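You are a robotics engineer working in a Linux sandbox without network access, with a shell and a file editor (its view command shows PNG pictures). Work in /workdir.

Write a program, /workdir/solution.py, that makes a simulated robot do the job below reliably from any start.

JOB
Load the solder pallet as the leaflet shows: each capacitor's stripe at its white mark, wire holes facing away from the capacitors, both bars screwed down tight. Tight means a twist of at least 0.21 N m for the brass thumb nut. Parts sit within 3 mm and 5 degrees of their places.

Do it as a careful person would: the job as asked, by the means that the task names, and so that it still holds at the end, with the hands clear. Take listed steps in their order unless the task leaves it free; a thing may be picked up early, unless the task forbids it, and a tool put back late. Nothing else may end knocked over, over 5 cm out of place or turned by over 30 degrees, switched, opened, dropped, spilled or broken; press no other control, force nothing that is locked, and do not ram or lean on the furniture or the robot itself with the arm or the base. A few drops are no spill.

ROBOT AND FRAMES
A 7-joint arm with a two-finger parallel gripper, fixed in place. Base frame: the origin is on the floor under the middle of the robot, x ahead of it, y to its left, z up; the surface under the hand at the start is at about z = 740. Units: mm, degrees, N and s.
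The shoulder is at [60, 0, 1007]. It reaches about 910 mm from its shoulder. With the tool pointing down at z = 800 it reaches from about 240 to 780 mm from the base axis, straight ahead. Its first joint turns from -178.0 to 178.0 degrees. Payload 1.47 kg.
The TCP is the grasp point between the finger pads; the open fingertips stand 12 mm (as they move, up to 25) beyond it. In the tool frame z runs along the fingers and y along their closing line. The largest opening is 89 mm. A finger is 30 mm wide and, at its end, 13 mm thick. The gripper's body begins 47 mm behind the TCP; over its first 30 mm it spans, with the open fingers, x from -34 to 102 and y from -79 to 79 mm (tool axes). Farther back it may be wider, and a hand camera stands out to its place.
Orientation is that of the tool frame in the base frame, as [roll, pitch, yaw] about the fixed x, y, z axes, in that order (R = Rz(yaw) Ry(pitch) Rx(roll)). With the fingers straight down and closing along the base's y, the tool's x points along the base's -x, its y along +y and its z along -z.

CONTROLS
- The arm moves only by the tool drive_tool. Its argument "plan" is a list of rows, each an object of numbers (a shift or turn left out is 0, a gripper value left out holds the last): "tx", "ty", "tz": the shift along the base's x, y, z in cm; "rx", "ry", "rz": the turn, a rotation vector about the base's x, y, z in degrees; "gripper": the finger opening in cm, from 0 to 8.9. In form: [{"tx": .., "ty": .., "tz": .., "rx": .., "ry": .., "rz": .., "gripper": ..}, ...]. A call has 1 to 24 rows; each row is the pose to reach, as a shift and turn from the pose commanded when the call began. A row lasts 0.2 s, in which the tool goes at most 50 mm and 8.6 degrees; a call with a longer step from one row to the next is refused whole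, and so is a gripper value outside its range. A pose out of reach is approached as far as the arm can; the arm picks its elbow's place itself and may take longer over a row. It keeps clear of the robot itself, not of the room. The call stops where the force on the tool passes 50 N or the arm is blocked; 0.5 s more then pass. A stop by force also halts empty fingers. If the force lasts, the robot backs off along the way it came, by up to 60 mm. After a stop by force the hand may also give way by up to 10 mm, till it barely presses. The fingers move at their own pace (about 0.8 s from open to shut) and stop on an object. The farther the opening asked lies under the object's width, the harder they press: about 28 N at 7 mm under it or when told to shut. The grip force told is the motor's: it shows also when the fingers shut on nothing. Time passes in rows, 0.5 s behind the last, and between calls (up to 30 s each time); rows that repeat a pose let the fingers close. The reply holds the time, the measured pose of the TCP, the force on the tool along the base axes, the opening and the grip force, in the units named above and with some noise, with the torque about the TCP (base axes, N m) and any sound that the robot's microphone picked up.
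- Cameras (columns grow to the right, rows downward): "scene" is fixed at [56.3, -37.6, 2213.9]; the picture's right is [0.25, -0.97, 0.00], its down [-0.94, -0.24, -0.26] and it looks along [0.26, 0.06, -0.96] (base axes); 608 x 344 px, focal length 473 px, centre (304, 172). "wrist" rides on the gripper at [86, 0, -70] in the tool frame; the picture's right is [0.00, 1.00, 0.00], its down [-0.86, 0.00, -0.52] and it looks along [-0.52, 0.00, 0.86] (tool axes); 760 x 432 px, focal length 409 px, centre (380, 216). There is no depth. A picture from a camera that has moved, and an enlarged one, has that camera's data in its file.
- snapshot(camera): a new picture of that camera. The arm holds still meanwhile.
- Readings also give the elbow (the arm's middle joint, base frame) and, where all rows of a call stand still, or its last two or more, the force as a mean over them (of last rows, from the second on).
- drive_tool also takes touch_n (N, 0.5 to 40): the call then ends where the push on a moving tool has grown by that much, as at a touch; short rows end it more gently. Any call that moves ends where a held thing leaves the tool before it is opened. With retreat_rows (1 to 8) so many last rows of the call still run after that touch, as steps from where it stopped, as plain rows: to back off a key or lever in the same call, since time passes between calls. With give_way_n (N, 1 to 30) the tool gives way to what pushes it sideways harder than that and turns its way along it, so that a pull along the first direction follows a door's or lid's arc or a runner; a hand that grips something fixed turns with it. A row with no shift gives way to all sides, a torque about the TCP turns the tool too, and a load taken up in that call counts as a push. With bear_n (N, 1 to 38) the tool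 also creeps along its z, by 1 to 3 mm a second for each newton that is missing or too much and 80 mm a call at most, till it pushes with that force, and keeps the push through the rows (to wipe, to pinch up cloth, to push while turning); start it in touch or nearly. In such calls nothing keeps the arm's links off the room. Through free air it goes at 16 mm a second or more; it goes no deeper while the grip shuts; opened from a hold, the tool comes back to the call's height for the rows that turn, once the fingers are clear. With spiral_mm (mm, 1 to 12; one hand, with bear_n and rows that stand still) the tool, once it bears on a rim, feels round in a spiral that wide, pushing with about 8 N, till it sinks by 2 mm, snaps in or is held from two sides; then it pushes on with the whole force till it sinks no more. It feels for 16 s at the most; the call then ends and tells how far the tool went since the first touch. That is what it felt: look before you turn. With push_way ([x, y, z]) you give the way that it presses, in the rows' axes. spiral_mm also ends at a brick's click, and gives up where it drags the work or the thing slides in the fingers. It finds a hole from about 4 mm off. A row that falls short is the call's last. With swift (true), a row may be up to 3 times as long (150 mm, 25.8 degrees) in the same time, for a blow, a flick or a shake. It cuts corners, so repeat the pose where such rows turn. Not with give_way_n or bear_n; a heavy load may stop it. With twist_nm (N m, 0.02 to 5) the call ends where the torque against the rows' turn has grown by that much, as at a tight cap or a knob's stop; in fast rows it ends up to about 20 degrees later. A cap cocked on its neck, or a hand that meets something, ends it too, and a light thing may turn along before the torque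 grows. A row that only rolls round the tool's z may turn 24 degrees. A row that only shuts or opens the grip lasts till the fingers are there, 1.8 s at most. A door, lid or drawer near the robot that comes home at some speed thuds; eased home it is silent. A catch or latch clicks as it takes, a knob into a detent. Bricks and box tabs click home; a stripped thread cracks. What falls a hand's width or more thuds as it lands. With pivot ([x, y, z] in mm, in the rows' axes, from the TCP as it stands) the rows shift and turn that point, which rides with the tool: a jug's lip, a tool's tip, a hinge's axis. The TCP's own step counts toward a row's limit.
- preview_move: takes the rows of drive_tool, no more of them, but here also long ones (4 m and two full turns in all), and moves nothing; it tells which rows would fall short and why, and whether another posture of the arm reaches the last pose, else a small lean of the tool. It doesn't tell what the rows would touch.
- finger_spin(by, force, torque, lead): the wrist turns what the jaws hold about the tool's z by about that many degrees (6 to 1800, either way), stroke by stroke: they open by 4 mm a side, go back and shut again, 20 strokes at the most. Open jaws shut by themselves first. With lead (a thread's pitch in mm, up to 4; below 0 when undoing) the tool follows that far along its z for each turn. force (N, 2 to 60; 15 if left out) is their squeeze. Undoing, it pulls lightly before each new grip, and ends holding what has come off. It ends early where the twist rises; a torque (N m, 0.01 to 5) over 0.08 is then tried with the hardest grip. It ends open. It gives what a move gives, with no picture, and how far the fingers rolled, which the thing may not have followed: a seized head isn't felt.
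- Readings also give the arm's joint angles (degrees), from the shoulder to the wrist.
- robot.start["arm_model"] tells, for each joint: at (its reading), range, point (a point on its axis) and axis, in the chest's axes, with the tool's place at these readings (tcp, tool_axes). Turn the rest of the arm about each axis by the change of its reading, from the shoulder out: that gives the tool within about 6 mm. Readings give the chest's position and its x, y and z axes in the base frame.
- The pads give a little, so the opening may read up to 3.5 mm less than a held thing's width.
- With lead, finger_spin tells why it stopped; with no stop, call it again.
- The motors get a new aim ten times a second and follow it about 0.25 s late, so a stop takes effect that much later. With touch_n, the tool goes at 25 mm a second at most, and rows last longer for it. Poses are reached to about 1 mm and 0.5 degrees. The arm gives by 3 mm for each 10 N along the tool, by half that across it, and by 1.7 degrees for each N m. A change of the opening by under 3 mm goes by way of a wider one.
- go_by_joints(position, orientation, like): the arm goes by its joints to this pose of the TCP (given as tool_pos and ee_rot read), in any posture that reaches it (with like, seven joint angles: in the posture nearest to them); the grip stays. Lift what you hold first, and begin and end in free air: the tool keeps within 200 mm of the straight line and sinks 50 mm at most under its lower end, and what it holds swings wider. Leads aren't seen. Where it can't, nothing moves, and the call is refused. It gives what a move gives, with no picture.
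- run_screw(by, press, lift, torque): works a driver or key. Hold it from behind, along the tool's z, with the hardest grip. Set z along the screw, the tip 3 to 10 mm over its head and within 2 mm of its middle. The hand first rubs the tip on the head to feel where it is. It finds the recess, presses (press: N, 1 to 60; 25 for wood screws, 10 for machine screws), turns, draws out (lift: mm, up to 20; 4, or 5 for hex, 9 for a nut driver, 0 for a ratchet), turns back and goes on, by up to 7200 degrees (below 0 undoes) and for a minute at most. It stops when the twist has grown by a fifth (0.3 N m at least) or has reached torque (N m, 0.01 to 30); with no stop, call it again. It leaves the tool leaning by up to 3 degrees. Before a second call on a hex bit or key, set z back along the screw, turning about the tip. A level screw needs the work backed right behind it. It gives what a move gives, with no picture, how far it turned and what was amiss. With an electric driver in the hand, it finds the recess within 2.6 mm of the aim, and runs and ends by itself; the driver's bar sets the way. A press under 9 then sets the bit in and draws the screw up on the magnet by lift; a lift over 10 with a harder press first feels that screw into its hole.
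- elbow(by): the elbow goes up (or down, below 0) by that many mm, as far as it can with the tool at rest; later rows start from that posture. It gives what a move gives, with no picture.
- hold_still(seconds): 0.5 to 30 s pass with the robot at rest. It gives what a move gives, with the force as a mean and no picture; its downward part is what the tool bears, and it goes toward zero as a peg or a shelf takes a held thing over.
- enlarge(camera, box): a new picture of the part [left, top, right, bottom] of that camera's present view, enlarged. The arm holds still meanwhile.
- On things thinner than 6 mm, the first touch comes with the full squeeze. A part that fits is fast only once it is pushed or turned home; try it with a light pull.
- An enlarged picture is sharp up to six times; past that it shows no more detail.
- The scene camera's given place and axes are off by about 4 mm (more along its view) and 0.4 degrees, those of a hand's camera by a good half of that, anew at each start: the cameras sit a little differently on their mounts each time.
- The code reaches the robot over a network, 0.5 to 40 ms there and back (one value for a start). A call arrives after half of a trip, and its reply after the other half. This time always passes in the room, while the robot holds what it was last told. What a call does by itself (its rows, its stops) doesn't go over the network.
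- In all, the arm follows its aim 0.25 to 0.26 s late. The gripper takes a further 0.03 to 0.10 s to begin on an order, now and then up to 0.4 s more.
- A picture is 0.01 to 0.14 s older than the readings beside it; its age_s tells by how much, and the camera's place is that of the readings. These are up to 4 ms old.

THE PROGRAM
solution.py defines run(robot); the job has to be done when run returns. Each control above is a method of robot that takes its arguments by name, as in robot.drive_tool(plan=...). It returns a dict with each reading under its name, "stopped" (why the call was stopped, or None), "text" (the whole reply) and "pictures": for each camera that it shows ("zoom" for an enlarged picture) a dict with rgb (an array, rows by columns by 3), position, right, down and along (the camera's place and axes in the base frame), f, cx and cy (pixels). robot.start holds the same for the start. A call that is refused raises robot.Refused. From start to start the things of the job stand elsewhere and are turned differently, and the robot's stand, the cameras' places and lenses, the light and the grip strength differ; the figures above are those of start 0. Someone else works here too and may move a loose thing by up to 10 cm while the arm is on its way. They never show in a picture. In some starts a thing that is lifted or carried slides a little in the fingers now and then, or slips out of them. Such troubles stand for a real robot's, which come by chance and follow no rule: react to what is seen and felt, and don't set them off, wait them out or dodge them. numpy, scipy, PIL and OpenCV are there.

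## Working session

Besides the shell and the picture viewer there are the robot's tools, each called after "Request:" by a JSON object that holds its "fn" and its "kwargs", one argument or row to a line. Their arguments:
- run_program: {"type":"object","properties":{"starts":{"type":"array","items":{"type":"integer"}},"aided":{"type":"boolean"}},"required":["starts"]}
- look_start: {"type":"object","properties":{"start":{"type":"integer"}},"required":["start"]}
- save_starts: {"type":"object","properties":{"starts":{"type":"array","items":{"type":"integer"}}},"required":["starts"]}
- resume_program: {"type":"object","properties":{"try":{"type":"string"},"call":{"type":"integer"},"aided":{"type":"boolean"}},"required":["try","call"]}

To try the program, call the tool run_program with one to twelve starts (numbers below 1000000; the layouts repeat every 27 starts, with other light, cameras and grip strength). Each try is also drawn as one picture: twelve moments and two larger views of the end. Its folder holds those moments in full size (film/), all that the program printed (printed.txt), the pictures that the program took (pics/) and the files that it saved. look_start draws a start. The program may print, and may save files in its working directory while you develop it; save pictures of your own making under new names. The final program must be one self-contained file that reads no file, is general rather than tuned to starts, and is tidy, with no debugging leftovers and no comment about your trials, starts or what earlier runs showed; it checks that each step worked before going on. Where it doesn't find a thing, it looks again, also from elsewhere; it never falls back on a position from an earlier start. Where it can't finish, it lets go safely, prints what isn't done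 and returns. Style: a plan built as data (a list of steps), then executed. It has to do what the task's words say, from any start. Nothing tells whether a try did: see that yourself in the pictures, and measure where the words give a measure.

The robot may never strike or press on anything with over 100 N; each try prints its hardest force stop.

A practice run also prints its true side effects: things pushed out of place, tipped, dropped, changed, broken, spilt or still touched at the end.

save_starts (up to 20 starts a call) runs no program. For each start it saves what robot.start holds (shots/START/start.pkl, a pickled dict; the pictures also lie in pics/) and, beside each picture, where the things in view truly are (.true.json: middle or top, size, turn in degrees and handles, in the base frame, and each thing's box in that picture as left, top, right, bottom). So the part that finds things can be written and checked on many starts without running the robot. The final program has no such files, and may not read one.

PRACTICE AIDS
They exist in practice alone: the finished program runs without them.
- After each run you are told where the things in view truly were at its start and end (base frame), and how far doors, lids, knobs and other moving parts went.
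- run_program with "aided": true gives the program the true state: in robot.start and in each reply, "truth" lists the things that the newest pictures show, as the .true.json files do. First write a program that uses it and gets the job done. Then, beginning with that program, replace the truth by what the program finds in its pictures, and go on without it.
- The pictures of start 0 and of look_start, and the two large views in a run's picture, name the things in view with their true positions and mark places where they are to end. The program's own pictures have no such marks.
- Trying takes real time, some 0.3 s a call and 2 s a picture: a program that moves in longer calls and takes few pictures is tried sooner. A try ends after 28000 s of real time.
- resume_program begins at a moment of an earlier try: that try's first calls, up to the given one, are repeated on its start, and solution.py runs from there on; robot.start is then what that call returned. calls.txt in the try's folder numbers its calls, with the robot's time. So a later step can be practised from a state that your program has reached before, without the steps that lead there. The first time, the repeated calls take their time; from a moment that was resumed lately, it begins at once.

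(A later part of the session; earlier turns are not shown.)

```bash
cd /workdir && cat src/30_arm.py src/32_eye.py src/35_grasp.py
```

```text
# ---------------------------------------------------------------- the arm

def tool_pose(position, heading, swing=(0, 0, 0)):
    """The tool pointing down with its camera's side towards heading, then swung by a rotation vector."""
    return shift(*position) @ spin(swing) @ turn("z", heading) @ turn("x", 180)


def heading_and_swing(pose):
    swing = unit(np.cross(-UP, pose[:3, 2])) * (180 - lean_of(pose))
    return bearing((spin(-swing) @ pose)[:3, 0]), swing


def outward(point):
    return unit((point - SHOULDER) * [1, 1, 0])


def radius_of(point):
    return norm((point - SHOULDER)[:2])


def at_radius(point, radius):
    """The point moved towards or away from the shoulder's axis."""
    return point + (radius - radius_of(point)) * outward(point)


def posture(tools):
    """The joint angles that reach these tool poses with the elbow up, and the wrist's place from the shoulder."""
    along, upper, lower = tools[..., :3, 2], 297.7, 351.2
    forearm = flange = tools[..., :3, 3] - 247 * along - SHOULDER
    for _ in range(4):
        aside = unit(forearm - along * dot(forearm, along))
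        wrist = flange - 76 * aside
        out, span = unit(wrist * [1, 1, 0]), np.sqrt(dot(wrist, wrist))
        rise = np.arcsin(wrist[..., 2:] / span)
        at_shoulder, at_wrist = (np.arccos(((span ** 2 + a * a - b * b) / (2 * span * a)).clip(-1, 1))
                                 for a, b in ((upper, lower), (lower, upper)))
        pitch = rise - at_wrist - np.radians(12.75)
        forearm = out * np.cos(pitch) + UP * np.sin(pitch)
    hinge, second = unit(np.cross(forearm, along)), 79.85 - np.degrees(rise + at_shoulder)
    joints = [angle_about(UP, np.array([1, 0, 0]), out), second, 0 * second, 90 - np.degrees(pitch) - second,
              angle_about(forearm, np.cross(UP, out), hinge), angle_about(hinge, forearm, along),
              angle_about(along, aside, tools[..., :3, 0])]
    return np.concatenate(joints, -1), wrist


def strain(tools, leeway=0):
    """What each tool pose costs the arm; infinite if the wrist is too far out, on the robot or nearly straight."""
    joints, wrist = posture(tools)
    span, bend, roll = np.linalg.norm(wrist, axis=-1), joints[..., 5], abs(joints[..., 6])
    flange = tools[..., :3, 3] - 247 * tools[..., :3, 2] - SHOULDER
    possible = ((span < 642 + leeway / 5) & (np.linalg.norm(flange[..., :2], axis=-1) > 195 - leeway)
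                & (joints[..., 3] < 178 + leeway / 5) & (abs(joints[..., 4]) < 110 + leeway) & (bend > 15 - leeway / 3))
    cost = np.interp(span, (620, 637, 642), (0, 2, 6)) + np.interp(bend, (15, 26), (3, 0)) + np.interp(roll, (150, 180), (0, 2))
    return np.where(possible, cost, np.inf)


def in_reach(tools, leeway=0):
    return np.isfinite(strain(tools, leeway))


def easiest_heading(pose):
    """The heading at which the last joint would stand in the middle of its range."""
    out = bearing(pose[:3, 3] - SHOULDER)
    return out + wrap(heading_and_swing(pose)[0] + posture(pose)[0][6] - out)


def rows_for(poses, start, gap=None):
    rows, turned = [], np.zeros(3)
    for pose in poses:
        short = turn_between(start, pose)
        turned = min(short, short - 360 * unit(short), key=lambda vector: norm(vector - turned))
        values = [*(pose[:3, 3] - start[:3, 3]) / 10, *turned]
        rows.append(dict(zip(("tx", "ty", "tz", "rx", "ry", "rz"), map(float, values))))
        if gap is not None:
            rows[-1]["gripper"] = float(np.clip(gap, 0, 89)) / 10
    return rows


class Arm:
    """The robot's controls, with the newest readings."""

    def __init__(self, robot):
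        self.robot, self.fell_short = robot, False
        self.note(robot.start)

    def note(self, reply):
        self.joints, self.gap = reply["joint angles"], reply["finger_gap"]
        self.tool = shift(*reply["tool_pos"])
        self.tool[:3, :3] = Rotation.from_euler("xyz", reply["ee_rot"], degrees=True).as_matrix()

    def call(self, control, **arguments):
        try:
            reply = getattr(self.robot, control)(**arguments)
        except self.robot.Refused as refusal:
            raise Trouble(f"{control} was refused: {refusal}") from refusal
        if "tool_pos" in reply and "joint angles" in reply:
            self.note(reply)
        debug_call(self, control, arguments, reply)  # debug
        return reply

    def drive(self, poses, gap=None, **how):
        """Drives through the poses; gives the reason if it was stopped on the way."""
        start = self.tool
        while poses:
            chunk, poses = poses[:24], poses[24:]
            stopped = self.call("drive_tool", plan=rows_for(chunk, start, gap), **how)["stopped"]
            if stopped:
                return stopped
            start = chunk[-1]
        return None

    def route(self, goals, step=45.0, turn_step=7.5, dwell=0):
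        """Poses on straight lines through the goals, turning the way that the last joint allows."""
        poses, start = [], self.tool
        heading, swing = heading_and_swing(start)
        free = easiest_heading(start) - self.joints[6]
        heading = free + wrap(heading - free)
        for goal in goals:
            new_heading, new_swing = heading_and_swing(goal)
            new_heading = heading + wrap(new_heading - heading)
            easiest = easiest_heading(goal)
            if abs(new_heading - easiest) > 182:
                new_heading = easiest + wrap(new_heading - easiest)
            way = goal[:3, 3] - start[:3, 3]
            count = int(max(norm(way) / step, np.hypot(new_heading - heading, norm(new_swing - swing)) / turn_step)) + 1
            poses += [tool_pose(start[:3, 3] + t * way, heading + t * (new_heading - heading), swing + t * (new_swing - swing))
                      for t in (np.arange(1, count + 1 + dwell) / count).clip(0, 1)]
            start, heading, swing = goal, new_heading, new_swing
        return poses

    def move(self, *goals, gap=None, rest=3, step=45.0):
        poses = self.route(goals, step, dwell=1)
        stopped = self.drive(poses + poses[-1:] * (rest - 1), gap)
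        if stopped:
            raise Trouble(f"the arm was {stopped}")
        self.fell_short = norm(self.tool[:3, 3] - goals[-1][:3, 3]) > 12 or norm(turn_between(self.tool, goals[-1])) > 6
        if self.fell_short:
            raise Trouble("the arm fell short")

    def is_contorted(self):
        return self.fell_short or abs(self.joints[2]) > 70 or abs(self.joints[4]) > 130 or self.joints[5] < 3

    def unwind(self):
        """Draws the hand up and back as far as it goes, then brings the joints into their plain posture."""
        point = at_radius(self.tool[:3, 3], 420) * [1, 1, 0] + (TABLE_Z + 280) * UP
        for goal in (shift(z=np.clip(point[2] - self.tool[2, 3], 0, 110)) @ self.tool, shift(*point - self.tool[:3, 3]) @ self.tool):
            way = goal[:3, 3] - self.tool[:3, 3]
            self.drive([shift(*part * way) @ self.tool for part in np.linspace(0, 1, int(norm(way) / 40) + 2)[1:]])
        home, self.fell_short = tool_pose(point, bearing(outward(point))), False
        self.call("go_by_joints", position=point.tolist(), like=posture(home)[0].tolist(),
                  orientation=Rotation.from_matrix(home[:3, :3]).as_euler("xyz", degrees=True).tolist())

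    def settle(self, goal, within=0.35):
        """Corrects the position that the last move left; small turns would only stir the joints."""
        for _ in range(5):
            miss = goal[:3, 3] - self.tool[:3, 3]
            if norm(miss * [1, 1, 0.4]) < within:
                break
            self.drive([shift(*miss) @ self.tool] * 3)

    def feel(self, way, force, step=1.5):
        """Shifts the tool slowly; tells whether a touch ended the move."""
        count = int(norm(way) / step) + 1
        return self.drive([shift(*np.asarray(way) * (row + 1) / count) @ self.tool for row in range(count)], touch_n=force) is not None

    def set_gap(self, gap):
        self.drive([self.tool] * 2, gap)

    def reaches(self, *goals):
        poses = self.route(goals, 200, 40)
        return len(poses) > 24 or "would fall short" not in self.call("preview_move", plan=rows_for(poses, self.tool))


class Eye:
    """The wrist camera, with what is known of its mount and of the light."""

    def __init__(self, arm):
        self.arm, self.offset, self.mount = arm, np.zeros(3), np.eye(4)
        self.finder = Picture(arm.robot.start["pictures"]["wrist"], arm.tool, arm.gap)
        self.on_tool, self.grey = inverse(arm.tool) @ self.finder.told, self.finder.grey

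    def corrected(self, picture):
        camera = shift(*-self.offset) @ picture.told
        picture.camera, picture.tool, picture.grey = camera @ self.mount, camera @ inverse(self.on_tool), self.grey
        return picture

    def align(self, pictures):
        """Finds the steady offset between the places told for the camera and those read for the tool."""
        terms = np.vstack([np.hstack([picture.reading[:3, :3], np.eye(3)]) for picture in pictures])
        gaps = np.concatenate([picture.told[:3, 3] - picture.reading[:3, 3] for picture in pictures])
        self.on_tool[:3, 3], self.offset = np.linalg.lstsq(terms, gaps, rcond=None)[0].reshape(2, 3)
        turns = [picture.reading[:3, :3].T @ picture.told[:3, :3] for picture in pictures]
        self.on_tool[:3, :3] = Rotation.from_matrix(turns).mean().as_matrix()

    def look(self):
        data = self.arm.call("snapshot", camera="wrist")["pictures"]["wrist"]
        return self.corrected(Picture(data, self.arm.tool, self.arm.gap))

    def look_closely(self, points, margin):
        """An enlarged picture of the points, with margin mm round them."""
        self.finder.camera = self.arm.tool @ self.on_tool @ self.mount
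        size, pixels = np.array(self.finder.rgb.shape[1::-1]), self.finder.project(points)
        half = np.ptp(pixels, axis=0) / 2 + margin * self.finder.scale(points).mean()
        half = size * np.clip((half / size).max(), 1 / 8, 1 / 2)
        if half[0] > 0.45 * size[0]:
            return self.look()
        middle = np.clip((pixels.min(0) + pixels.max(0)) / 2, half, size - half)
        box = [*map(float, middle - half), *map(float, middle + half)]
        data = self.arm.call("enlarge", camera="wrist", box=box)["pictures"]["zoom"]
        return self.corrected(Picture(data, self.arm.tool, self.arm.gap))

    def pose_to_see(self, point, distance, heading, straight_down=False, lean=0):
        """Where the tool has to be for a point to lie in the middle of the picture; lean swings it outward."""
        along = self.on_tool[:3, 2]
        tool = tool_pose((0, 0, 0), heading, lean * np.cross(outward(point), UP))
        tool = tool @ turn("y", straight_down * np.degrees(np.arctan2(-along[0], along[2])))
        return shift(*point - carry(tool, self.on_tool[:3, 3] + distance * along)) @ tool

    def viewpoints(self, point, distance):
        """Tool poses in reach from which a point is seen from all round, the easiest first."""
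        tools = np.array([self.pose_to_see(point, distance, bearing(outward(point)) + side, *slant)
                          for side in range(-150, 180, 30)
                          for slant in ((False, 0), (True, 0), (False, -20), (False, 15), (False, 30), (False, 42))])
        costs = strain(tools) + [(180 - lean_of(tool)) / 15 + norm(turn_between(self.arm.tool, tool)) / 90 for tool in tools]
        return [tools[i] for i in np.argsort(costs) if np.isfinite(costs[i])]


# ---------------------------------------------------------------- choosing how to take hold

SPARE_OPENING, HEADROOM, MOST_LEAN = 8.0, 1.2, 61.0
DETOUR, AWKWARD = 5.0, 17.0  # the cost of setting a part down on the way; a cost at which a second detour pays
MARGINS = ((0, 9.0), (1.5, 4.0), (3, 1.5), (5, 0.5), (8, 0.0))  # free room round the hand, and its cost

# Families of grasps: the hand's slants in the pads' plane and its tilts across it, the fingertips' depths and offsets.
PLAIN = ((0,), (0,), (2, 0, -2.5, -5), (0, -5, 5))
SLANTED = (range(-180, 180, 10), (0,), (2, 0, -2.5, -5), range(-10, 11, 5))
MAKESHIFT = (range(-180, 180, 15), (0, -6, 6, -10, 10), (2, 0, -2, -4.5, -7, -10), range(-20, 21, 4))

Grasp = namedtuple("Grasp", "tool entry width cost")  # the tool in the part's frame: holding it, and before shutting
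Move = namedtuple("Move", "cost grasp goal")


@lru_cache(64)
def hand_points(width, gap):
    """Points on the hand (tool frame), opened to gap and as long as when it has shut on width."""
    tip, points = fingertip(width), [patch(34, 0, 136, 158, -47, 16, 18)]
    for side in (-1, 1):
        points.append(patch(0, side * (gap / 2 + 6.8), 30.5, 13.6, tip, 8, 4))
        points += [patch(0, side * (gap / 2 + 6.8), 30.5, 13.6, tip - back, 2, 3) for back in range(6, 42, 6)]
        points += [patch(0, side * (gap / 2 + 13.6), 15, 0, tip - back, 3, 1) for back in range(8, 42, 8)]
        points.append(patch(0, side * (gap / 2 + 25), 36, 26, tip - 42, 6, 5))
    points += [patch(32, 0, 165, 158, z, 2, 6) for z in (-77, -120)]
    points += [circle(0, 0, 62, z, 10) for z in (-160, -210, -260)]
    return np.vstack(points)


def is_plain(tool):
    """Whether the tool points straight down, well within the arm's reach."""
    return lean_of(tool) > 175 and 260 < radius_of(tool[:3, 3]) < 680


def grasps_of(thing, slants, tilts, depths, asides):
    """The ways to hold a part as it lies, in which both pads get a bite on it."""
    kind, grasps, up = thing.kind, [], thing.pose[2, :3]
    for rank, (angle, width) in enumerate(kind.grips):
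        closing = shift(z=width / 2) @ turn("x", 90) if angle is None else shift(*kind.middle) @ turn("z", angle - 90)
        face = carry(closing @ turn("x", 90), patch(0, 0, 40, 40, 0, 81, 81))
        face = face[np.all([kind.shape.contains(face + side * (width / 2 - 0.5) * closing[:3, 1]) for side in (-1, 1)], 0)]
        for flip, slant, tilt in product((0, 180), slants, tilts):
            frame = closing @ turn("y", slant) @ turn("x", 180) @ turn("z", flip)
            tilted = turned_about(frame, frame[:3, 3], tilt * unit(np.cross(frame[:3, 1], up)))
            if 180 - lean_of(thing.pose @ tilted) > MOST_LEAN:
                continue
            x, _, z = carry(inverse(frame), face).T
            for depth, aside in product(depths, asides):
                bite = np.minimum(depth - z - width / 2 * abs(np.radians(tilt)), 15 - abs(x - aside)).max()
                cost = (0.5 * (2 - depth) + 0.25 * abs(aside) + 0.4 * abs(tilt) + max(0, 6 - bite)
                        + (0.3 * rank if kind.period else 0) + 2 * (angle is None))
                if bite >= 3:
                    offset = shift(aside, 0, depth - fingertip(width))
                    grasps.append(Grasp(frame @ offset, tilted @ offset, width, cost))
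    return grasps


class Room:
    """How much room the hand has among the things, judged by a map of heights."""

    def __init__(self, heights):
        self.heights = heights
        self.grown = [cv2.dilate(heights, cv2.getStructuringElement(cv2.MORPH_ELLIPSE, (int(2 * margin) | 1,) * 2)) + HEADROOM
                      for margin, _ in MARGINS]

    def crowding(self, poses, points):
        """For each pose, the cost of the room that is left round the points; infinite where they touch."""
        placed = np.einsum("nij,kj->nki", poses[:, :3, :3], points) + poses[:, None, :3, 3]
        costs, left = np.full(len(poses), np.inf), np.arange(len(poses))
        for grown, (_, cost) in zip(self.grown, MARGINS):
            left = left[(placed[left, :, 2] > heights_at(grown, placed[left])).all(1)]
            costs[left] = cost
        return costs

    def costs(self, tools, widths):
        """What it costs to open or shut the fingers at each tool pose, by lean, the arm's strain and room."""
        tools, widths = np.reshape(tools, (-1, 4, 4)), np.array(widths)
        lean = np.degrees(np.arccos(np.clip(-tools[:, 2, 2], -1, 1)))
        costs = np.where(lean < MOST_LEAN, (lean / 25) ** 2 + np.maximum(strain(tools), strain(shift(z=40) @ tools)), np.inf)
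        for width in set(widths):
            some = np.flatnonzero((widths == width) & np.isfinite(costs))
            for chunk in np.array_split(some, len(some) // 500 + 1):
                costs[chunk] += self.crowding(tools[chunk], hand_points(width, width + SPARE_OPENING))
        return costs


def free_spots(scene, room, kind):
    """Bare places on the table, well between things that stand on it, for a part to be set down: (spot, cost)."""
    fences = ConvexHull(np.array(scene.footing)).equations
    radius = float(np.linalg.norm((kind.shape.vertices - kind.shape.middle)[:, :2], axis=1).max())
    spots = patch(500, 0, 600, 1200, TABLE_Z, 61, 121)
    bare = heights_at(cv2.distanceTransform((room.heights < TABLE_Z + 0.5).astype(np.uint8), cv2.DIST_L2, 3), spots)
    inside = -(spots[:, :2] @ fences[:, :2].T + fences[:, 2]).max(1)
    out = np.linalg.norm((spots - SHOULDER)[:, :2], axis=1)
    costs = (np.interp(bare - radius, (-25, 10, 60), (3, 1, 0)) + np.interp(inside, (10, 50, 100), (8, 2, 0))
             + (abs(out - 480) / 170) ** 2)
    costs[(bare < min(radius, 50) + 6) | (inside < 10) | (out > 680) | (out < 260)] = np.inf
    chosen = []
    while len(chosen) < 5 and np.isfinite(costs.min()):
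        chosen.append((spots[costs.argmin()], costs.min()))
        costs[np.linalg.norm(spots - chosen[-1][0], axis=1) < 70] = np.inf
    return [(spot, cost - chosen[0][1]) for spot, cost in chosen]


def by_cost(moves, extra=0.0):
    return sorted((move._replace(cost=move.cost + extra) for move in moves), key=lambda move: move.cost)


def moves_to(goals, grasps, room):
    """Each grasp with each goal that leaves the hand room, the best first."""
    moves, tools = [], np.reshape([grasp.tool for grasp in grasps], (-1, 4, 4))
    for goal, extra in goals:
        costs = room.costs(goal @ tools, [grasp.width for grasp in grasps])
        moves += [Move(grasp.cost + cost + extra, grasp, goal) for grasp, cost in zip(grasps, costs) if np.isfinite(cost)]
    return by_cost(moves)


def moves_to_table(scene, room, kind, rests, grasps):
    """Moves that leave a part on a free spot, lying in one of these ways, its top rather away from the robot."""
    spots, moves = free_spots(scene, room, kind), []
    for rest in rests:
        lying, promising = resting(kind.shape, rest, 0, np.zeros(3)), []
        for grasp in grasps:
            tool = lying @ grasp.tool
            lean = 180 - lean_of(tool)
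            if lean < MOST_LEAN and carry(tool, hand_points(grasp.width, grasp.width + SPARE_OPENING))[:, 2].min() > HEADROOM:
                promising.append(Move(grasp.cost + (lean / 25) ** 2, grasp, lying))
        goals = [(resting(kind.shape, rest, yaw, spot), cost) for spot, cost in spots for yaw in range(0, 360, 30)]
        goals = [(goal, extra + 4 * max(0, -goal[:3, 2] @ outward(goal[:3, 3]))) for goal, extra in goals
                 if room.crowding(shift(z=2) @ goal[None], kind.shape.points[::2])[0] <= 0.5]
        moves += moves_to(goals, [move.grasp for move in by_cost(promising)[:160]], room)
    return by_cost(moves)


def tipping_into(kind, rests):
    """Tilted poses from which a part drops into one of these rests by itself."""
    tilts = product("y", (-52, 52)) if kind is BARS else product("xy", (-15, 15))
    return [turn(axis, angle) @ rest for axis, angle in tilts for rest in rests]


def moves_for(scene, thing, seats, tool):
    """Ways to move a part, in falling order of worth: to its seat, upright onto the table, or at least free."""
    kind, seats, heights = thing.kind, [(seat, 0) for seat in seats], scene.heights(without=thing)
    paint_heights(heights, kind.shape, thing.pose, up_to=kind.shape.deck)
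    room = Room(heights)

    @lru_cache
    def possible(family):
        grasps = grasps_of(thing, *family)
        tools = thing.pose @ np.reshape([grasp.entry for grasp in grasps], (-1, 4, 4))
        turning = np.arccos(((np.einsum("nij,ij->n", tools[:, :3, :3], tool[:3, :3]) - 1) / 2).clip(-1, 1))
        costs = room.costs(tools, [grasp.width for grasp in grasps]) + 0.3 * turning
        return [grasp._replace(cost=grasp.cost + cost) for grasp, cost in zip(grasps, costs) if np.isfinite(cost)]

    def via_table(rests, family, extra=0.0):
        return by_cost(moves_to_table(scene, room, kind, rests, possible(family)), extra)

    if lean_of(thing.pose) < 3:
        seating = moves_to(seats, grasps_of(thing, *PLAIN), room)
        if seating:
            direct, detour = moves_to(seats, possible(PLAIN), room), seating[0].cost + DETOUR
            yield from (move for move in direct if move.cost < detour + 1)
            yield from by_cost(direct + via_table([UPRIGHT], SLANTED, detour))
            yield from via_table([UPRIGHT], MAKESHIFT)
        return
    on_side = [rest @ turn("z", angle) for rest in kind.rests if abs(rest[2, 2]) < 0.5
               for angle in range(0, 360, 360 if kind.period else 90)]
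    for family in (SLANTED, MAKESHIFT):
        raising = via_table([UPRIGHT], family)
        yield from (move for move in raising if move.cost < AWKWARD - DETOUR)
        raising = by_cost(raising + via_table(tipping_into(kind, [UPRIGHT]), family, 3))
        yield from (move for move in raising if move.cost < AWKWARD)
        yield from by_cost(raising + via_table([] if thing.laid else on_side, family, AWKWARD - DETOUR))
    for rests, family in product((on_side, tipping_into(kind, on_side), [OVERTURNED]), (SLANTED, MAKESHIFT)):
        yield from via_table(rests, family)
```

```bash
cd /workdir && grep -n "sits" runs/020_start91/log.txt | awk '{print}' | cut -c1-150 | sed -n 1,200p | awk 'NR%1==0' | tail -60; cat rl.py; cat ll.py
```

```text
199:  sits the near left pocket [ 0.58  0.35 -0.  ] [-0.    0.   -0.01]
206:  sits the near right pocket [ 189.   -340.77  -11.  ] [-0.    0.   10.32]
234:  sits the near right pocket [ 0.39  0.61 -0.  ] [-0.    0.   -0.12]
240:  sits the far left board [160.86  78.11 -12.6 ] [ 0.   -0.   -5.36]
263:  sits the far left board [ -13.47 -475.53  -12.6 ] [ 0.   -0.   89.86]
291:  sits the far left board [-0.48  1.1   0.  ] [ 0.   -0.    0.42]
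298:  sits the far right board [-193.69  461.82  -12.6 ] [-0.    0.   -7.77]
327:  sits the far right board [-149.1  250.5   -0.6] [ -0.     0.   -72.32]
355:  sits the far right board [0.17 1.13 0.  ] [-0.   -0.   -0.58]
369:  sits the near left board [ 46.44 331.74 -12.6 ] [ -0.     0.   -66.74]
397:  sits the near left board [  98.62 -477.7   -12.6 ] [ -0.     0.   -89.57]
426:  sits the near left board [ 0.21  0.38 -0.  ] [0.   0.   0.27]
434:  sits the near right board [168.66 473.61 -12.6 ] [ -0.     0.   -16.74]
463:  sits the near right board [  99.3  -339.36  -12.6 ] [ -0.     0.   -59.67]
486:  sits the near right board [ -12.49 -258.5   -12.6 ] [ -0.     0.   -54.79]
517:  sits the near right board [ 0.03  1.23 -0.  ] [ 0.    0.   -0.51]
526:  sits the far left board [ -8.92 261.17  -0.6 ] [ -0.    -0.   -35.24]
561:  sits the far left board [ 0.54  0.15 -0.  ] [-0. -0. -1.]
568:  sits the far right board [-94.21 408.52  -0.6 ] [   0.      0.   -179.12]
598:  sits the far right board [-0.04  0.54 -0.  ] [ 0. -0. -3.]
606:  sits the near left board [163.56 260.83  -0.6 ] [-0.    0.   20.02]
643:  sits the near left board [0.48 0.22 0.5 ] [-0.14 -0.15 -2.01]
651:  sits the near right board [-67.36 410.94  -0.6 ] [  -0.      0.   -148.44]
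685:  sits the near right board [ 0.72 -0.46  0.  ] [-0.  -0.   1.5]
691:  sits the far left board [-183.37  100.71  -12.6 ] [  0.    -0.   -15.38]
731:  sits the far left board [-0.89 -0.23  0.  ] [-0.    0.   -0.16]
738:  sits the far right board [190.88 123.84 -12.6 ] [ -0.     0.   -52.29]
765:  sits the far right board [ 0.36 -0.37  0.  ] [0.  0.  0.3]
772:  sits the near left board [-65.14 183.04 -12.6 ] [   0.      0.   -163.95]
796:  sits the near left board [ 124.07 -400.2   -12.6 ] [-0.   -0.   89.83]
854:  sits the near left board [-1.47 -1.62  0.  ] [0.   0.   0.35]
862:  sits the near right board [306.83 366.88 -12.6 ] [ -0.     0.   -92.16]
908:  sits the near right board [0.17 0.07 0.  ] [-0.    0.   -0.54]
915:  sits the far left board [ 0.13 -0.01  0.  ] [-0.    0.   -0.46]
925:  sits the far right board [  0.13 -15.66  16.39] [-90.26   0.7   -0.79]
970:  sits the far right board [ -25.06 -346.53    3.2 ] [-81.07  46.27 -46.07]
1010:  sits the far right board [  -7.23 -336.57  -12.6 ] [ -0.     0.   -60.72]
1043:  sits the far right board [0.28 1.78 0.  ] [-0.    0.    0.14]
1048:  sits the near left board [-1.16 -0.97 -0.  ] [-0.    0.    0.43]
1053:  sits the near right board [ 0.05  1.32 -0.  ] [-0.   -0.   -0.38]
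1059:  sits the far left board [-0.18  0.27  0.  ] [-0.   -0.   -2.93]
1065:  sits the far right board [0.87 0.13 0.  ] [-0.  0. -3.]
1071:  sits the near left board [-1.24 -0.96  0.5 ] [-0.14 -0.15 -2.64]
1077:  sits the near right board [ 0.46 -0.02  0.  ] [-0.   -0.   -0.43]
1082:  sits the far left board [-0.41  0.25  0.  ] [ 0.    0.   -0.14]
1087:  sits the far right board [ 0.6  -0.41  0.  ] [-0.    0.   -0.07]
1092:  sits the near left board [-1.46 -1.87  0.  ] [0.   0.   0.38]
1114:  sits the near left board [ 124.28 -402.49  -12.6 ] [-0.   -0.   89.96]
1140:  sits the near left board [ 116.54 -392.28  -12.6 ] [-0.   -0.   91.06]
1177:  sits the near left board [ 0.31 -0.03  0.  ] [ 0.    0.   -0.06]
1183:  sits the near right board [0.38 0.22 0.  ] [-0.    0.   -0.09]
1189:  sits the left posts [ 278.22 -436.29  -43.  ] [ -0.     0.   -88.73]
1218:  sits the left posts [ 0.46 -0.16  0.  ] [ 0.   -0.    0.16]
1225:  sits the right posts [ 215.78 -262.43  -43.  ] [ -0.     0.   -82.01]
1299:  sits the right posts [-1.46  0.36  0.  ] [-0.    0.   -0.02]
1325:  sits the left stud [-163.46  -48.57  -61.6 ] [-0.  0.  0.]
1351:  sits the left stud [ 0.14  0.1  -0.  ] [-0.  0.  0.]
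1379:  sits the right stud [285.49 327.68 -61.6 ] [-0.  0. -0.]
1403:  sits the right stud [  44.45 -338.82  -61.6 ] [-0.  0. -0.]
1433:  sits the right stud [ 0.25 -0.48  0.89] [-0.19  0.    0.  ]
# rl.py RUN [start..]: summary of the logs of a run
import sys,glob,re
run=sys.argv[1]
for d in sorted(glob.glob(f'runs/{run}_start*'),key=lambda d:int(d.split('start')[1])):
    s=d.split('start')[1]
    if len(sys.argv)>2 and s not in sys.argv[2:]: continue
    try: L=open(d+'/log.txt').read().splitlines()
    except Exception: print(s,'no log'); continue
    steps=[l for l in L if l.startswith('STEP')]; calls=[l for l in L if l.startswith('   #')]
    ins=[int(l.split()[1]) for l in L if l.startswith('  insert')]
    print(f'== {s}: steps {len(steps)} last "{steps[-1][5:]}" calls {len(calls)} retries {sum(i>0 for i in ins)} slid {sum("SLID" in l for l in L)} study {sum(l.startswith("  study") for l in L)}')
    n=0;st=''
    for i,l in enumerate(L):
        if l.startswith('   #'): n=l.split()[0]
        if l.startswith('STEP'): st=l[5:].split(' cpu')[0].replace('put a ','').replace('its seat on the ','')
        if l.startswith('TROUBLE') or 'SLID' in l: print('    ',i+1,n,st,'|',l[:150].strip())
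# ll.py RUN START from to : compact log lines
import sys,re
L=open(f'runs/{sys.argv[1]}_start{sys.argv[2]}/log.txt').read().splitlines()
for l in L[int(sys.argv[3])-1:int(sys.argv[4])]:
    if l.startswith('   #'):
        if ' enlarge ' in l or ' snapshot ' in l: l='   '+l.split()[0]+' '+l.split()[2][:4]
        else:
            l=re.sub(r'^   (#\d+) \S+ ','   \\1 ',l).replace('drive_tool','d').replace("'touch_n': ",'t').replace('the force on the tool changed by as much as was asked','touch')
            l=re.sub(r'; the commanded pose.*?(\[|$)',' \\1',l); l=re.sub(r'\s+',' ',l); l='   '+l.replace('stopped in row','row').strip()
            if len(sys.argv)<6: l=re.sub(r' F \[.*?\]','',l)
    print(l[:230])
```

```bash
cd /workdir && cat src/15_models.py src/17_colour.py; cat t29.py; cat t17.py
```

```text
PLATE, BOARD, POST, BAR, STUD = 11.0, 1.6, 43.0, 12.0, 67.2
POCKETS = [(-68.9, 55.9), (68.9, 55.9), (-68.9, -55.9), (68.9, -55.9)]
RELAY_SEAT, CAPACITOR_SEAT, TERMINAL_SEAT = (-38, 0), (39, 18), (39, -25)
POST_ROWS, PIN_SPACING = (-106.8, 30.9), 112.8
RELAY_PINS, TERMINAL_SCREWS = (-17, 0, 17), (-9, -3, 3, 9)
STRIPE_WIDTH = 49  # degrees


def pallet_shape():
    """Seen from the robot, x runs to the right and y away; the yellow strip is at the near edge."""
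    shape = Shape(5, 20)
    shape.box(0, 0, 298.8, 254.2, 0, PLATE, False)
    shape.outline(corners(0, 0, 298.8, 254.2, PLATE))
    for x, y in POCKETS:
        shape.fence(x, y, 120.8, 80.9, 5.1, PLATE, PLATE + 3.7, 0.9)
        shape.paint("grey", patch(x, y, 90, 56, PLATE, 3, 3))
    shape.outline(corners(-37.5, -117.9, 105.3, 16.3, PLATE))
    shape.paint("yellow", patch(-37.5, -117.9, 96, 7, PLATE, 12, 2))
    shape.outline(corners(89.9, -117.9, 55.4, 14.7, PLATE))
    shape.step = 2.5
    for x in POST_ROWS:
        for y in (-PIN_SPACING, 0, PIN_SPACING):
            shape.tube(x, y, 5.8, PLATE, POST - 0.3)
            shape.tube(x, y, 2.85, POST, 58 if y else STUD - 1)
            shape.ring(x, y, 5.8, PLATE)
            shape.ring(x, y, 5.9, POST - 0.3)
        shape.ring(x, 0, 2, STUD)
    return shape


def tray_shape():
    shape = Shape(8, 30)
    shape.box(0, 0, 219, 307, 0, 12)
    for x in (108, 38, -30, -108):
        shape.box(x, 0, 3.5, 299, 12, 18)
        shape.paint("dark", patch(x, 0, 0, 280, 18, 1, 8))
    for side in (-1, 1):
        shape.box(0, side * 151.4, 219, 4.3, 12, 20)
        shape.box(0, side * 169.7, 80, 5.6, 15.5, 22, False)
        for x in (-39, 39):
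            shape.box(x, side * 161, 5.6, 16, 10, 21, False)
    for x in (73, 4, -69):
        shape.paint("pale", patch(x, 0, 40, 260, 12, 2, 6))
    return shape


def leaflet_shape():
    """The sheet stands on its lower edge and leans back."""
    shape = Shape(8)
    back = turn("x", 60)
    face = carry(back, corners(0, 148.5, 420, 297, 0))
    shape.solid(face, face * [1, 1, 0] + [0, 6, -1])
    shape.line(face[0], face[1])
    for foot, top in ((face[0], face[3]), (face[1], face[2])):
        shape.line(foot, (2 * foot + top) / 3)
    shape.outline(carry(back, corners(136, 45.5, 80, 69, 0)))
    shape.paint("dark", carry(back, np.vstack([patch(136, 45, 64, 56, 0, 5, 4), patch(5, 45, 50, 30, 0, 4, 3)])))
    for x in (-190, -76, 80, 190):
        shape.paint("pale", carry(back, patch(x, 42, 0, 52, 0, 1, 6)))
    return shape


def board_shape():
    shape = Shape(2.5, 10)
    shape.box(0, 0, 120, 80, 0, BOARD)
    shape.fence(*RELAY_SEAT, 32.7, 50.7, 3.3, BOARD, BOARD + 6.9, 1)
    shape.fence(*TERMINAL_SEAT, 26.6, 14.6, 3.3, BOARD, BOARD + 6, 1)
    shape.ring(*CAPACITOR_SEAT, 14.4, BOARD + 6.6)
    shape.ring(*CAPACITOR_SEAT, 11.35, BOARD + 5.6)
    shape.solid(circle(*CAPACITOR_SEAT, 14.4, BOARD, 12), circle(*CAPACITOR_SEAT, 14.4, BOARD + 5.6, 12))
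    shape.box(3, 0, 17.7, 26.3, BOARD, 25.6)
    for side in (-1, 1):
        shape.line([3 + side * 5.6, -13, 25.6], [3 + side * 5.6, 13, 25.6])
        shape.paint("pale", patch(-38 + side * 18.3, 0, 0, 48, BOARD + 6.9, 1, 4))
    shape.outline(corners(39, -0.2, 10.3, 8, BOARD))
    shape.paint("green", np.vstack([patch(0, 35, 108, 0, BOARD, 9, 1), patch(5, -34, 20, 0, BOARD, 3, 1),
                                    patch(-38, 0, 0, 40, BOARD, 1, 3), patch(56, 5, 0, 20, BOARD, 1, 3)]))
    shape.paint("yellow", patch(3, 0, 5, 20, 25.6, 2, 4))
    shape.paint("dark", circle(*CAPACITOR_SEAT, 13, BOARD + 6.6, 6))
    return shape


def relay_shape(colour):
    shape = Shape(2)
    shape.box(0, 0, 31.6, 49.6, 0, 29.6)
    shape.outline(corners(0, 0, 31.7, 49.7, 8.7))
    for side in (-1, 1):
        shape.markings_on((side, 0, 0), [corners(3.3, y, 6.6, 4.9, 15.9 * side)[:, ::-1] for y in RELAY_PINS])
        shape.markings_on(-UP, [corners(11.9 * side, y, 8, 4.9, 0) for y in RELAY_PINS])
    for angle, height in ((0, 14.8), (90, 15.8), (180, 14.8), (270, 15.8)):
        face = np.vstack([patch(0, 0, 24, 17, height, 2, 2), patch(0, 0, 24, 45, height, 3, 2)])
        shape.paint(colour, carry(shift(z=14.8) @ turn("y", angle), face))
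    shape.paint(colour, np.vstack([patch(0, 0, 16, 49.6, z, 2, 2) for z in (6.8, 22.8)]))
    return shape


def capacitor_shape():
    """The stripe is on the side of -y."""
    shape = Shape(1.5)
    shape.tube(0, 0, 10.95, 0, 28.9)
    shape.solid(circle(0, 0, 10, 28, 12), circle(0, 0, 10, 30, 12))
    for radius, z in ((10.85, 0.85), (11, 5.2), (10.95, 28.9), (10, 29.9), (8.5, 30)):
        shape.ring(0, 0, radius, z)
    shape.paint("pale", circle(0, 0, 2.5, 30, 3))
    shape.paint("metal", circle(0, 0, 6, 30, 8))
    sleeve = np.vstack([circle(0, 0, 6, 0, 8), circle(0, 0, 11, 8, 12), circle(0, 0, 11, 24, 12), circle(0, 0, 9.8, 29.6, 12)])
    shape.paint("maroon", sleeve[sleeve[:, 1] > -7])
    return shape


def terminal_shape():
    """The wire holes are on the side of -y, under the sloping edge."""
    shape = Shape(1.5)
    profile = [(-6.9, 0), (6.9, 0), (6.9, 19.9), (-2, 19.9), (-6.9, 15)]
    shape.prism(*(np.column_stack([np.full(5, x), profile]) for x in (-12.9, 12.9)))
    shape.markings_on((0, -1, 0), [corners(x, 10.6, 4, 5.3, -7.2)[:, [0, 2, 1]] for x in TERMINAL_SCREWS])
    for x in TERMINAL_SCREWS:
        shape.ring(x, 2.65, 2.1, 20.2)
        shape.paint("plain", [[x, 2.65, 20.4]])
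        shape.paint("dark", [[x, -6.9, 9.7], [x, -6.9, 11.5]])
    shape.paint("lime", np.vstack([patch(0, -1.5, 18, 0, 20, 4, 1), patch(0, -4.5, 18, 0, 17.5, 4, 1)]))
    shape.paint("green", np.vstack([patch(0, 0, 18, 7, 0, 4, 2), patch(0, -6.9, 18, 0, 5.5, 4, 1),
                                    *[patch(0, 6.9, 18, 0, z, 4, 1) for z in (7, 11, 15)],
                                    *[patch(0, 0, 26, 6, z, 2, 2) for z in (6, 13)]]))
    return shape


def bar_shape():
    shape = Shape(3)
    shape.box(0, 0, 23.7, 246, 0, 11.7)
    for y in (-PIN_SPACING, 0, PIN_SPACING):
        shape.ring(0, y, 3.7, 11.8)
        shape.ring(0, y, 3.7, -0.1)
    for z in (0, 11.8):
        shape.paint("red", patch(0, 0, 15, 230, z, 2, 12))
    shape.paint("red", patch(0, 0, 24, 230, 6, 2, 8))
    return shape


def nut_shape():
    shape = Shape(1.5)
    shape.tube(0, 0, 13.7, 6.5, 18.3)
    shape.tube(0, 0, 7.7, 0, 6.5)
    for radius, z in ((13.7, 18.3), (3.3, 18.3), (13.7, 6.5), (7.7, 0), (3.3, 0)):
        shape.ring(0, 0, radius, z)
    shape.paint("yellow", np.vstack([circle(0, 0, 10.5, 18.3, 8), circle(0, 0, 6.5, 18.3, 6),
                                    circle(0, 0, 13.8, 12.5, 8), circle(0, 0, 11, 6.5, 8)]))
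    return shape


PALLET, TRAY, LEAFLET = pallet_shape(), tray_shape(), leaflet_shape()

# count: how many there are. colour, blob: the patch (and its radius) that gives one away from afar.
# period: the turn after which it looks the same, 0 if round. rests: how it can lie, upright first.
# grips: (the closing line's bearing in its own frame, or None for its z; the width there); middle: of the grip.
# likes: the turns after which it looks nearly the same.
Kind = namedtuple("Kind", "name shape count colour blob period rests grips middle likes", defaults=[()])
UPRIGHT, OVERTURNED = np.eye(4), turn("x", 180)


def relay_kind(colour, count):
    return Kind(f"{colour} relay", relay_shape(colour), count, colour, 16, 180,
                [UPRIGHT, turn("y", 90), turn("x", 90), OVERTURNED], [(0, 32), (90, 50), (None, 30)], (0, 0, 14),
                [turn("y", angle) for angle in (90, 180, 270)])


BOARDS = Kind("board", board_shape(), 4, "green", 36, 360, [UPRIGHT], [(90, 26.2), (0, 18)], (3, 0, 13))
BLUE_RELAYS, BLACK_RELAYS, SPARE_RELAYS = relay_kind("blue", 2), relay_kind("black", 2), relay_kind("orange", 1)
CAPACITORS = Kind("capacitor", capacitor_shape(), 4, "maroon", 10, 0, [UPRIGHT, turn("x", 90), OVERTURNED],
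                  [*((angle, 22) for angle in range(0, 180, 15)), (None, 30)], (0, 0, 15), [OVERTURNED])
TERMINALS = Kind("terminal block", terminal_shape(), 4, "lime", 8, 360,
                 [UPRIGHT, turn("x", -90), turn("x", 90), turn("y", 90), turn("y", -90), OVERTURNED],
                 [(0, 26), (90, 14), (None, 20)], (0, 0, 10), [turn(axis, 180) for axis in "xyz"])
BARS = Kind("bar", bar_shape(), 2, "red", 11, 180, [UPRIGHT, turn("y", 90)], [(0, 24), (None, 12)], (0, 0, 4.5))
NUTS = Kind("thumb nut", nut_shape(), 2, "yellow", 12, 0, [UPRIGHT, OVERTURNED, turn("x", 90)],
            [*((angle, 27.4) for angle in range(0, 180, 15)), (None, 18.3)], (0, 0, 9), [OVERTURNED])
KINDS = [BOARDS, BARS, SPARE_RELAYS, BLUE_RELAYS, NUTS, TERMINALS, BLACK_RELAYS, CAPACITORS]


# ---------------------------------------------------------------- pictures and matching

# Hue, saturation and brightness of each colour, as (none, full, full, none); the pallet's brightness is 1.
ANY = (-999, -998, 998, 999)
COLOURS = {
    "grey": (ANY, (-2, -1, 0.25, 0.35), (0.5, 0.7, 1.4, 1.7)),
    "pale": (ANY, (-2, -1, 0.17, 0.25), (0.9, 1.25, 98, 99)),
    "metal": (ANY, (-2, -1, 0.17, 0.25), (0.5, 0.8, 98, 99)),
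    "plain": (ANY, (-2, -1, 0.22, 0.33), ANY),
    "dark": (ANY, ANY, (-2, -1, 0.7, 1.0)),
    "black": (ANY, (-2, -1, 0.22, 0.35), (-2, -1, 0.75, 1.15)),
    "red": ((-25, -12, 12, 20), (0.3, 0.5, 2, 3), (0.3, 0.5, 98, 99)),
    "maroon": ((-45, -25, 22, 36), (0.07, 0.17, 0.6, 0.75), (-2, -1, 1.2, 1.7)),
    "orange": ((10, 17, 31, 37), (0.35, 0.5, 2, 3), (0.5, 0.9, 98, 99)),
    "yellow": ((26, 34, 62, 75), (0.3, 0.5, 2, 3), ANY),
    "lime": ((85, 100, 130, 144), (0.12, 0.3, 2, 3), ANY),
    "green": ((85, 100, 160, 180), (0.1, 0.28, 2, 3), ANY),
    "blue": ((206, 214, 240, 260), (0.17, 0.36, 2, 3), ANY),
}


def likeness(rgb, colour, grey):
    """How much each pixel looks like a colour, 0 to 1; grey is the pallet's colour in this light."""
    balanced = (rgb * np.array([1.04, 1.0, 0.88]) / grey).astype(np.float32)
    hsv = cv2.cvtColor(balanced.reshape(1, -1, 3), cv2.COLOR_RGB2HSV).reshape(rgb.shape)
    hsv[..., 0] = (hsv[..., 0] + 60) % 360 - 60
    return np.prod([np.interp(hsv[..., i], bounds, (0, 1, 1, 0)) for i, bounds in enumerate(COLOURS[colour])],
                   axis=0, dtype=np.float32)
# re-run confirm on all examine pictures of runs: t29.py RUN kindname starts..
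from t9 import *
import lib; lib.log=lambda *a:None
run,name=sys.argv[1:3]; out=[]
for s in map(int,sys.argv[3:]):
    pic,P,pal,L=setup(run,s); n=0
    sc=Scene(); sc.add_fixture(PALLET,pal)
    m=re.findall(r'fixture True \S+ \((.*?)\| (\S+)',L)[-1]; sc.add_fixture(TRAY,shift(*map(float,m[0].split()))@turn('z',float(m[1])))
    boards=[Thing(BOARDS,pal@shift(x,y,PLATE),1) for x,y in POCKETS]; step=''
    for l in L.splitlines():
        if l.startswith('STEP'): step=l[5:20]
        if l.startswith('   #'): n=int(l.split()[0][1:]); gap=float(l.split('gap ')[1].split()[0])
        m=re.match(r'  examine ([a-z ]*'+name+r'[a-z ]*) (\S+) \((.*?)\| (\S+) lean (\S+)\)',l)
        if m and float(m[5])<1 and float(m[2])>.3 and n in P:
            kind=[k for k in KINDS if k.name==m[1]][0]
            th=Thing(kind,shift(*map(float,m[3].split()))@turn('z',float(m[4])),.8); sc.things=boards+[th]
            f=sc.confirm(th,[pic(n,gap)]); flip=norm(turn_between(th.pose,f[0][1]))>20
            out.append((f[0][0],f[1][0]/f[0][0]))
            if flip or f[1][0]>.88*f[0][0] or f[0][0]<.45: print(s,n,step,m[1],'old',m[2],'new',[round(a,2) for a,_ in f],brief(f[0][1]),'FLIP'*flip,flush=True)
print(name,len(out),np.percentile(out,(0,5,25,50,75,95,100),axis=0).T.round(2))
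# offline survey on the overview pictures of a run
from t9 import *
log=lambda *a:None
import lib; lib.log=log
for s in sys.argv[2:]:
    s=int(s); pic,P,pal,L=setup(sys.argv[1],s); ns=list(P)
    first=[i for i,n in enumerate(ns) if n>int(re.findall(r'#(\d+)',L[:L.index('STEP find the parts')])[-1])][0]
    ps=[pic(n) for n in ns[first:first+6]]
    sc=Scene(); sc.add_fixture(PALLET,pal); t=time.time(); o=''
    for shape in (TRAY,LEAFLET):
        score,pose=sc.find_fixture(shape,ps,range(-102,-77,6)); o+=' %.2f %s e%.2f'%(score,brief(inverse(pal)@pose),edge_agreement(shape,pose,ps))
        if score>.35: sc.add_fixture(shape,pose)
    sc.update(ps)
    print(s,o,'%.0fs'%(time.time()-t))
    print('   ',[(k.name[:7],[round(t.score,2) for t in sc.of_kind(k)]) for k in KINDS])
    print('    tray follow',[round(edge_agreement(TRAY,refine(TRAY,sc.fixtures[TRAY],[p],others=sc.bodies()[3:]),[p],sc.bodies()[3:]),2) for p in ps])
    for t in truth(s):
        d=min(norm(np.array(t['centre'])-th.middle) for th in sc.things)
        if d>4 and max(t['size'])<250: print('    miss',t['name'],t['centre'],t['tilt'],round(d,1))
```

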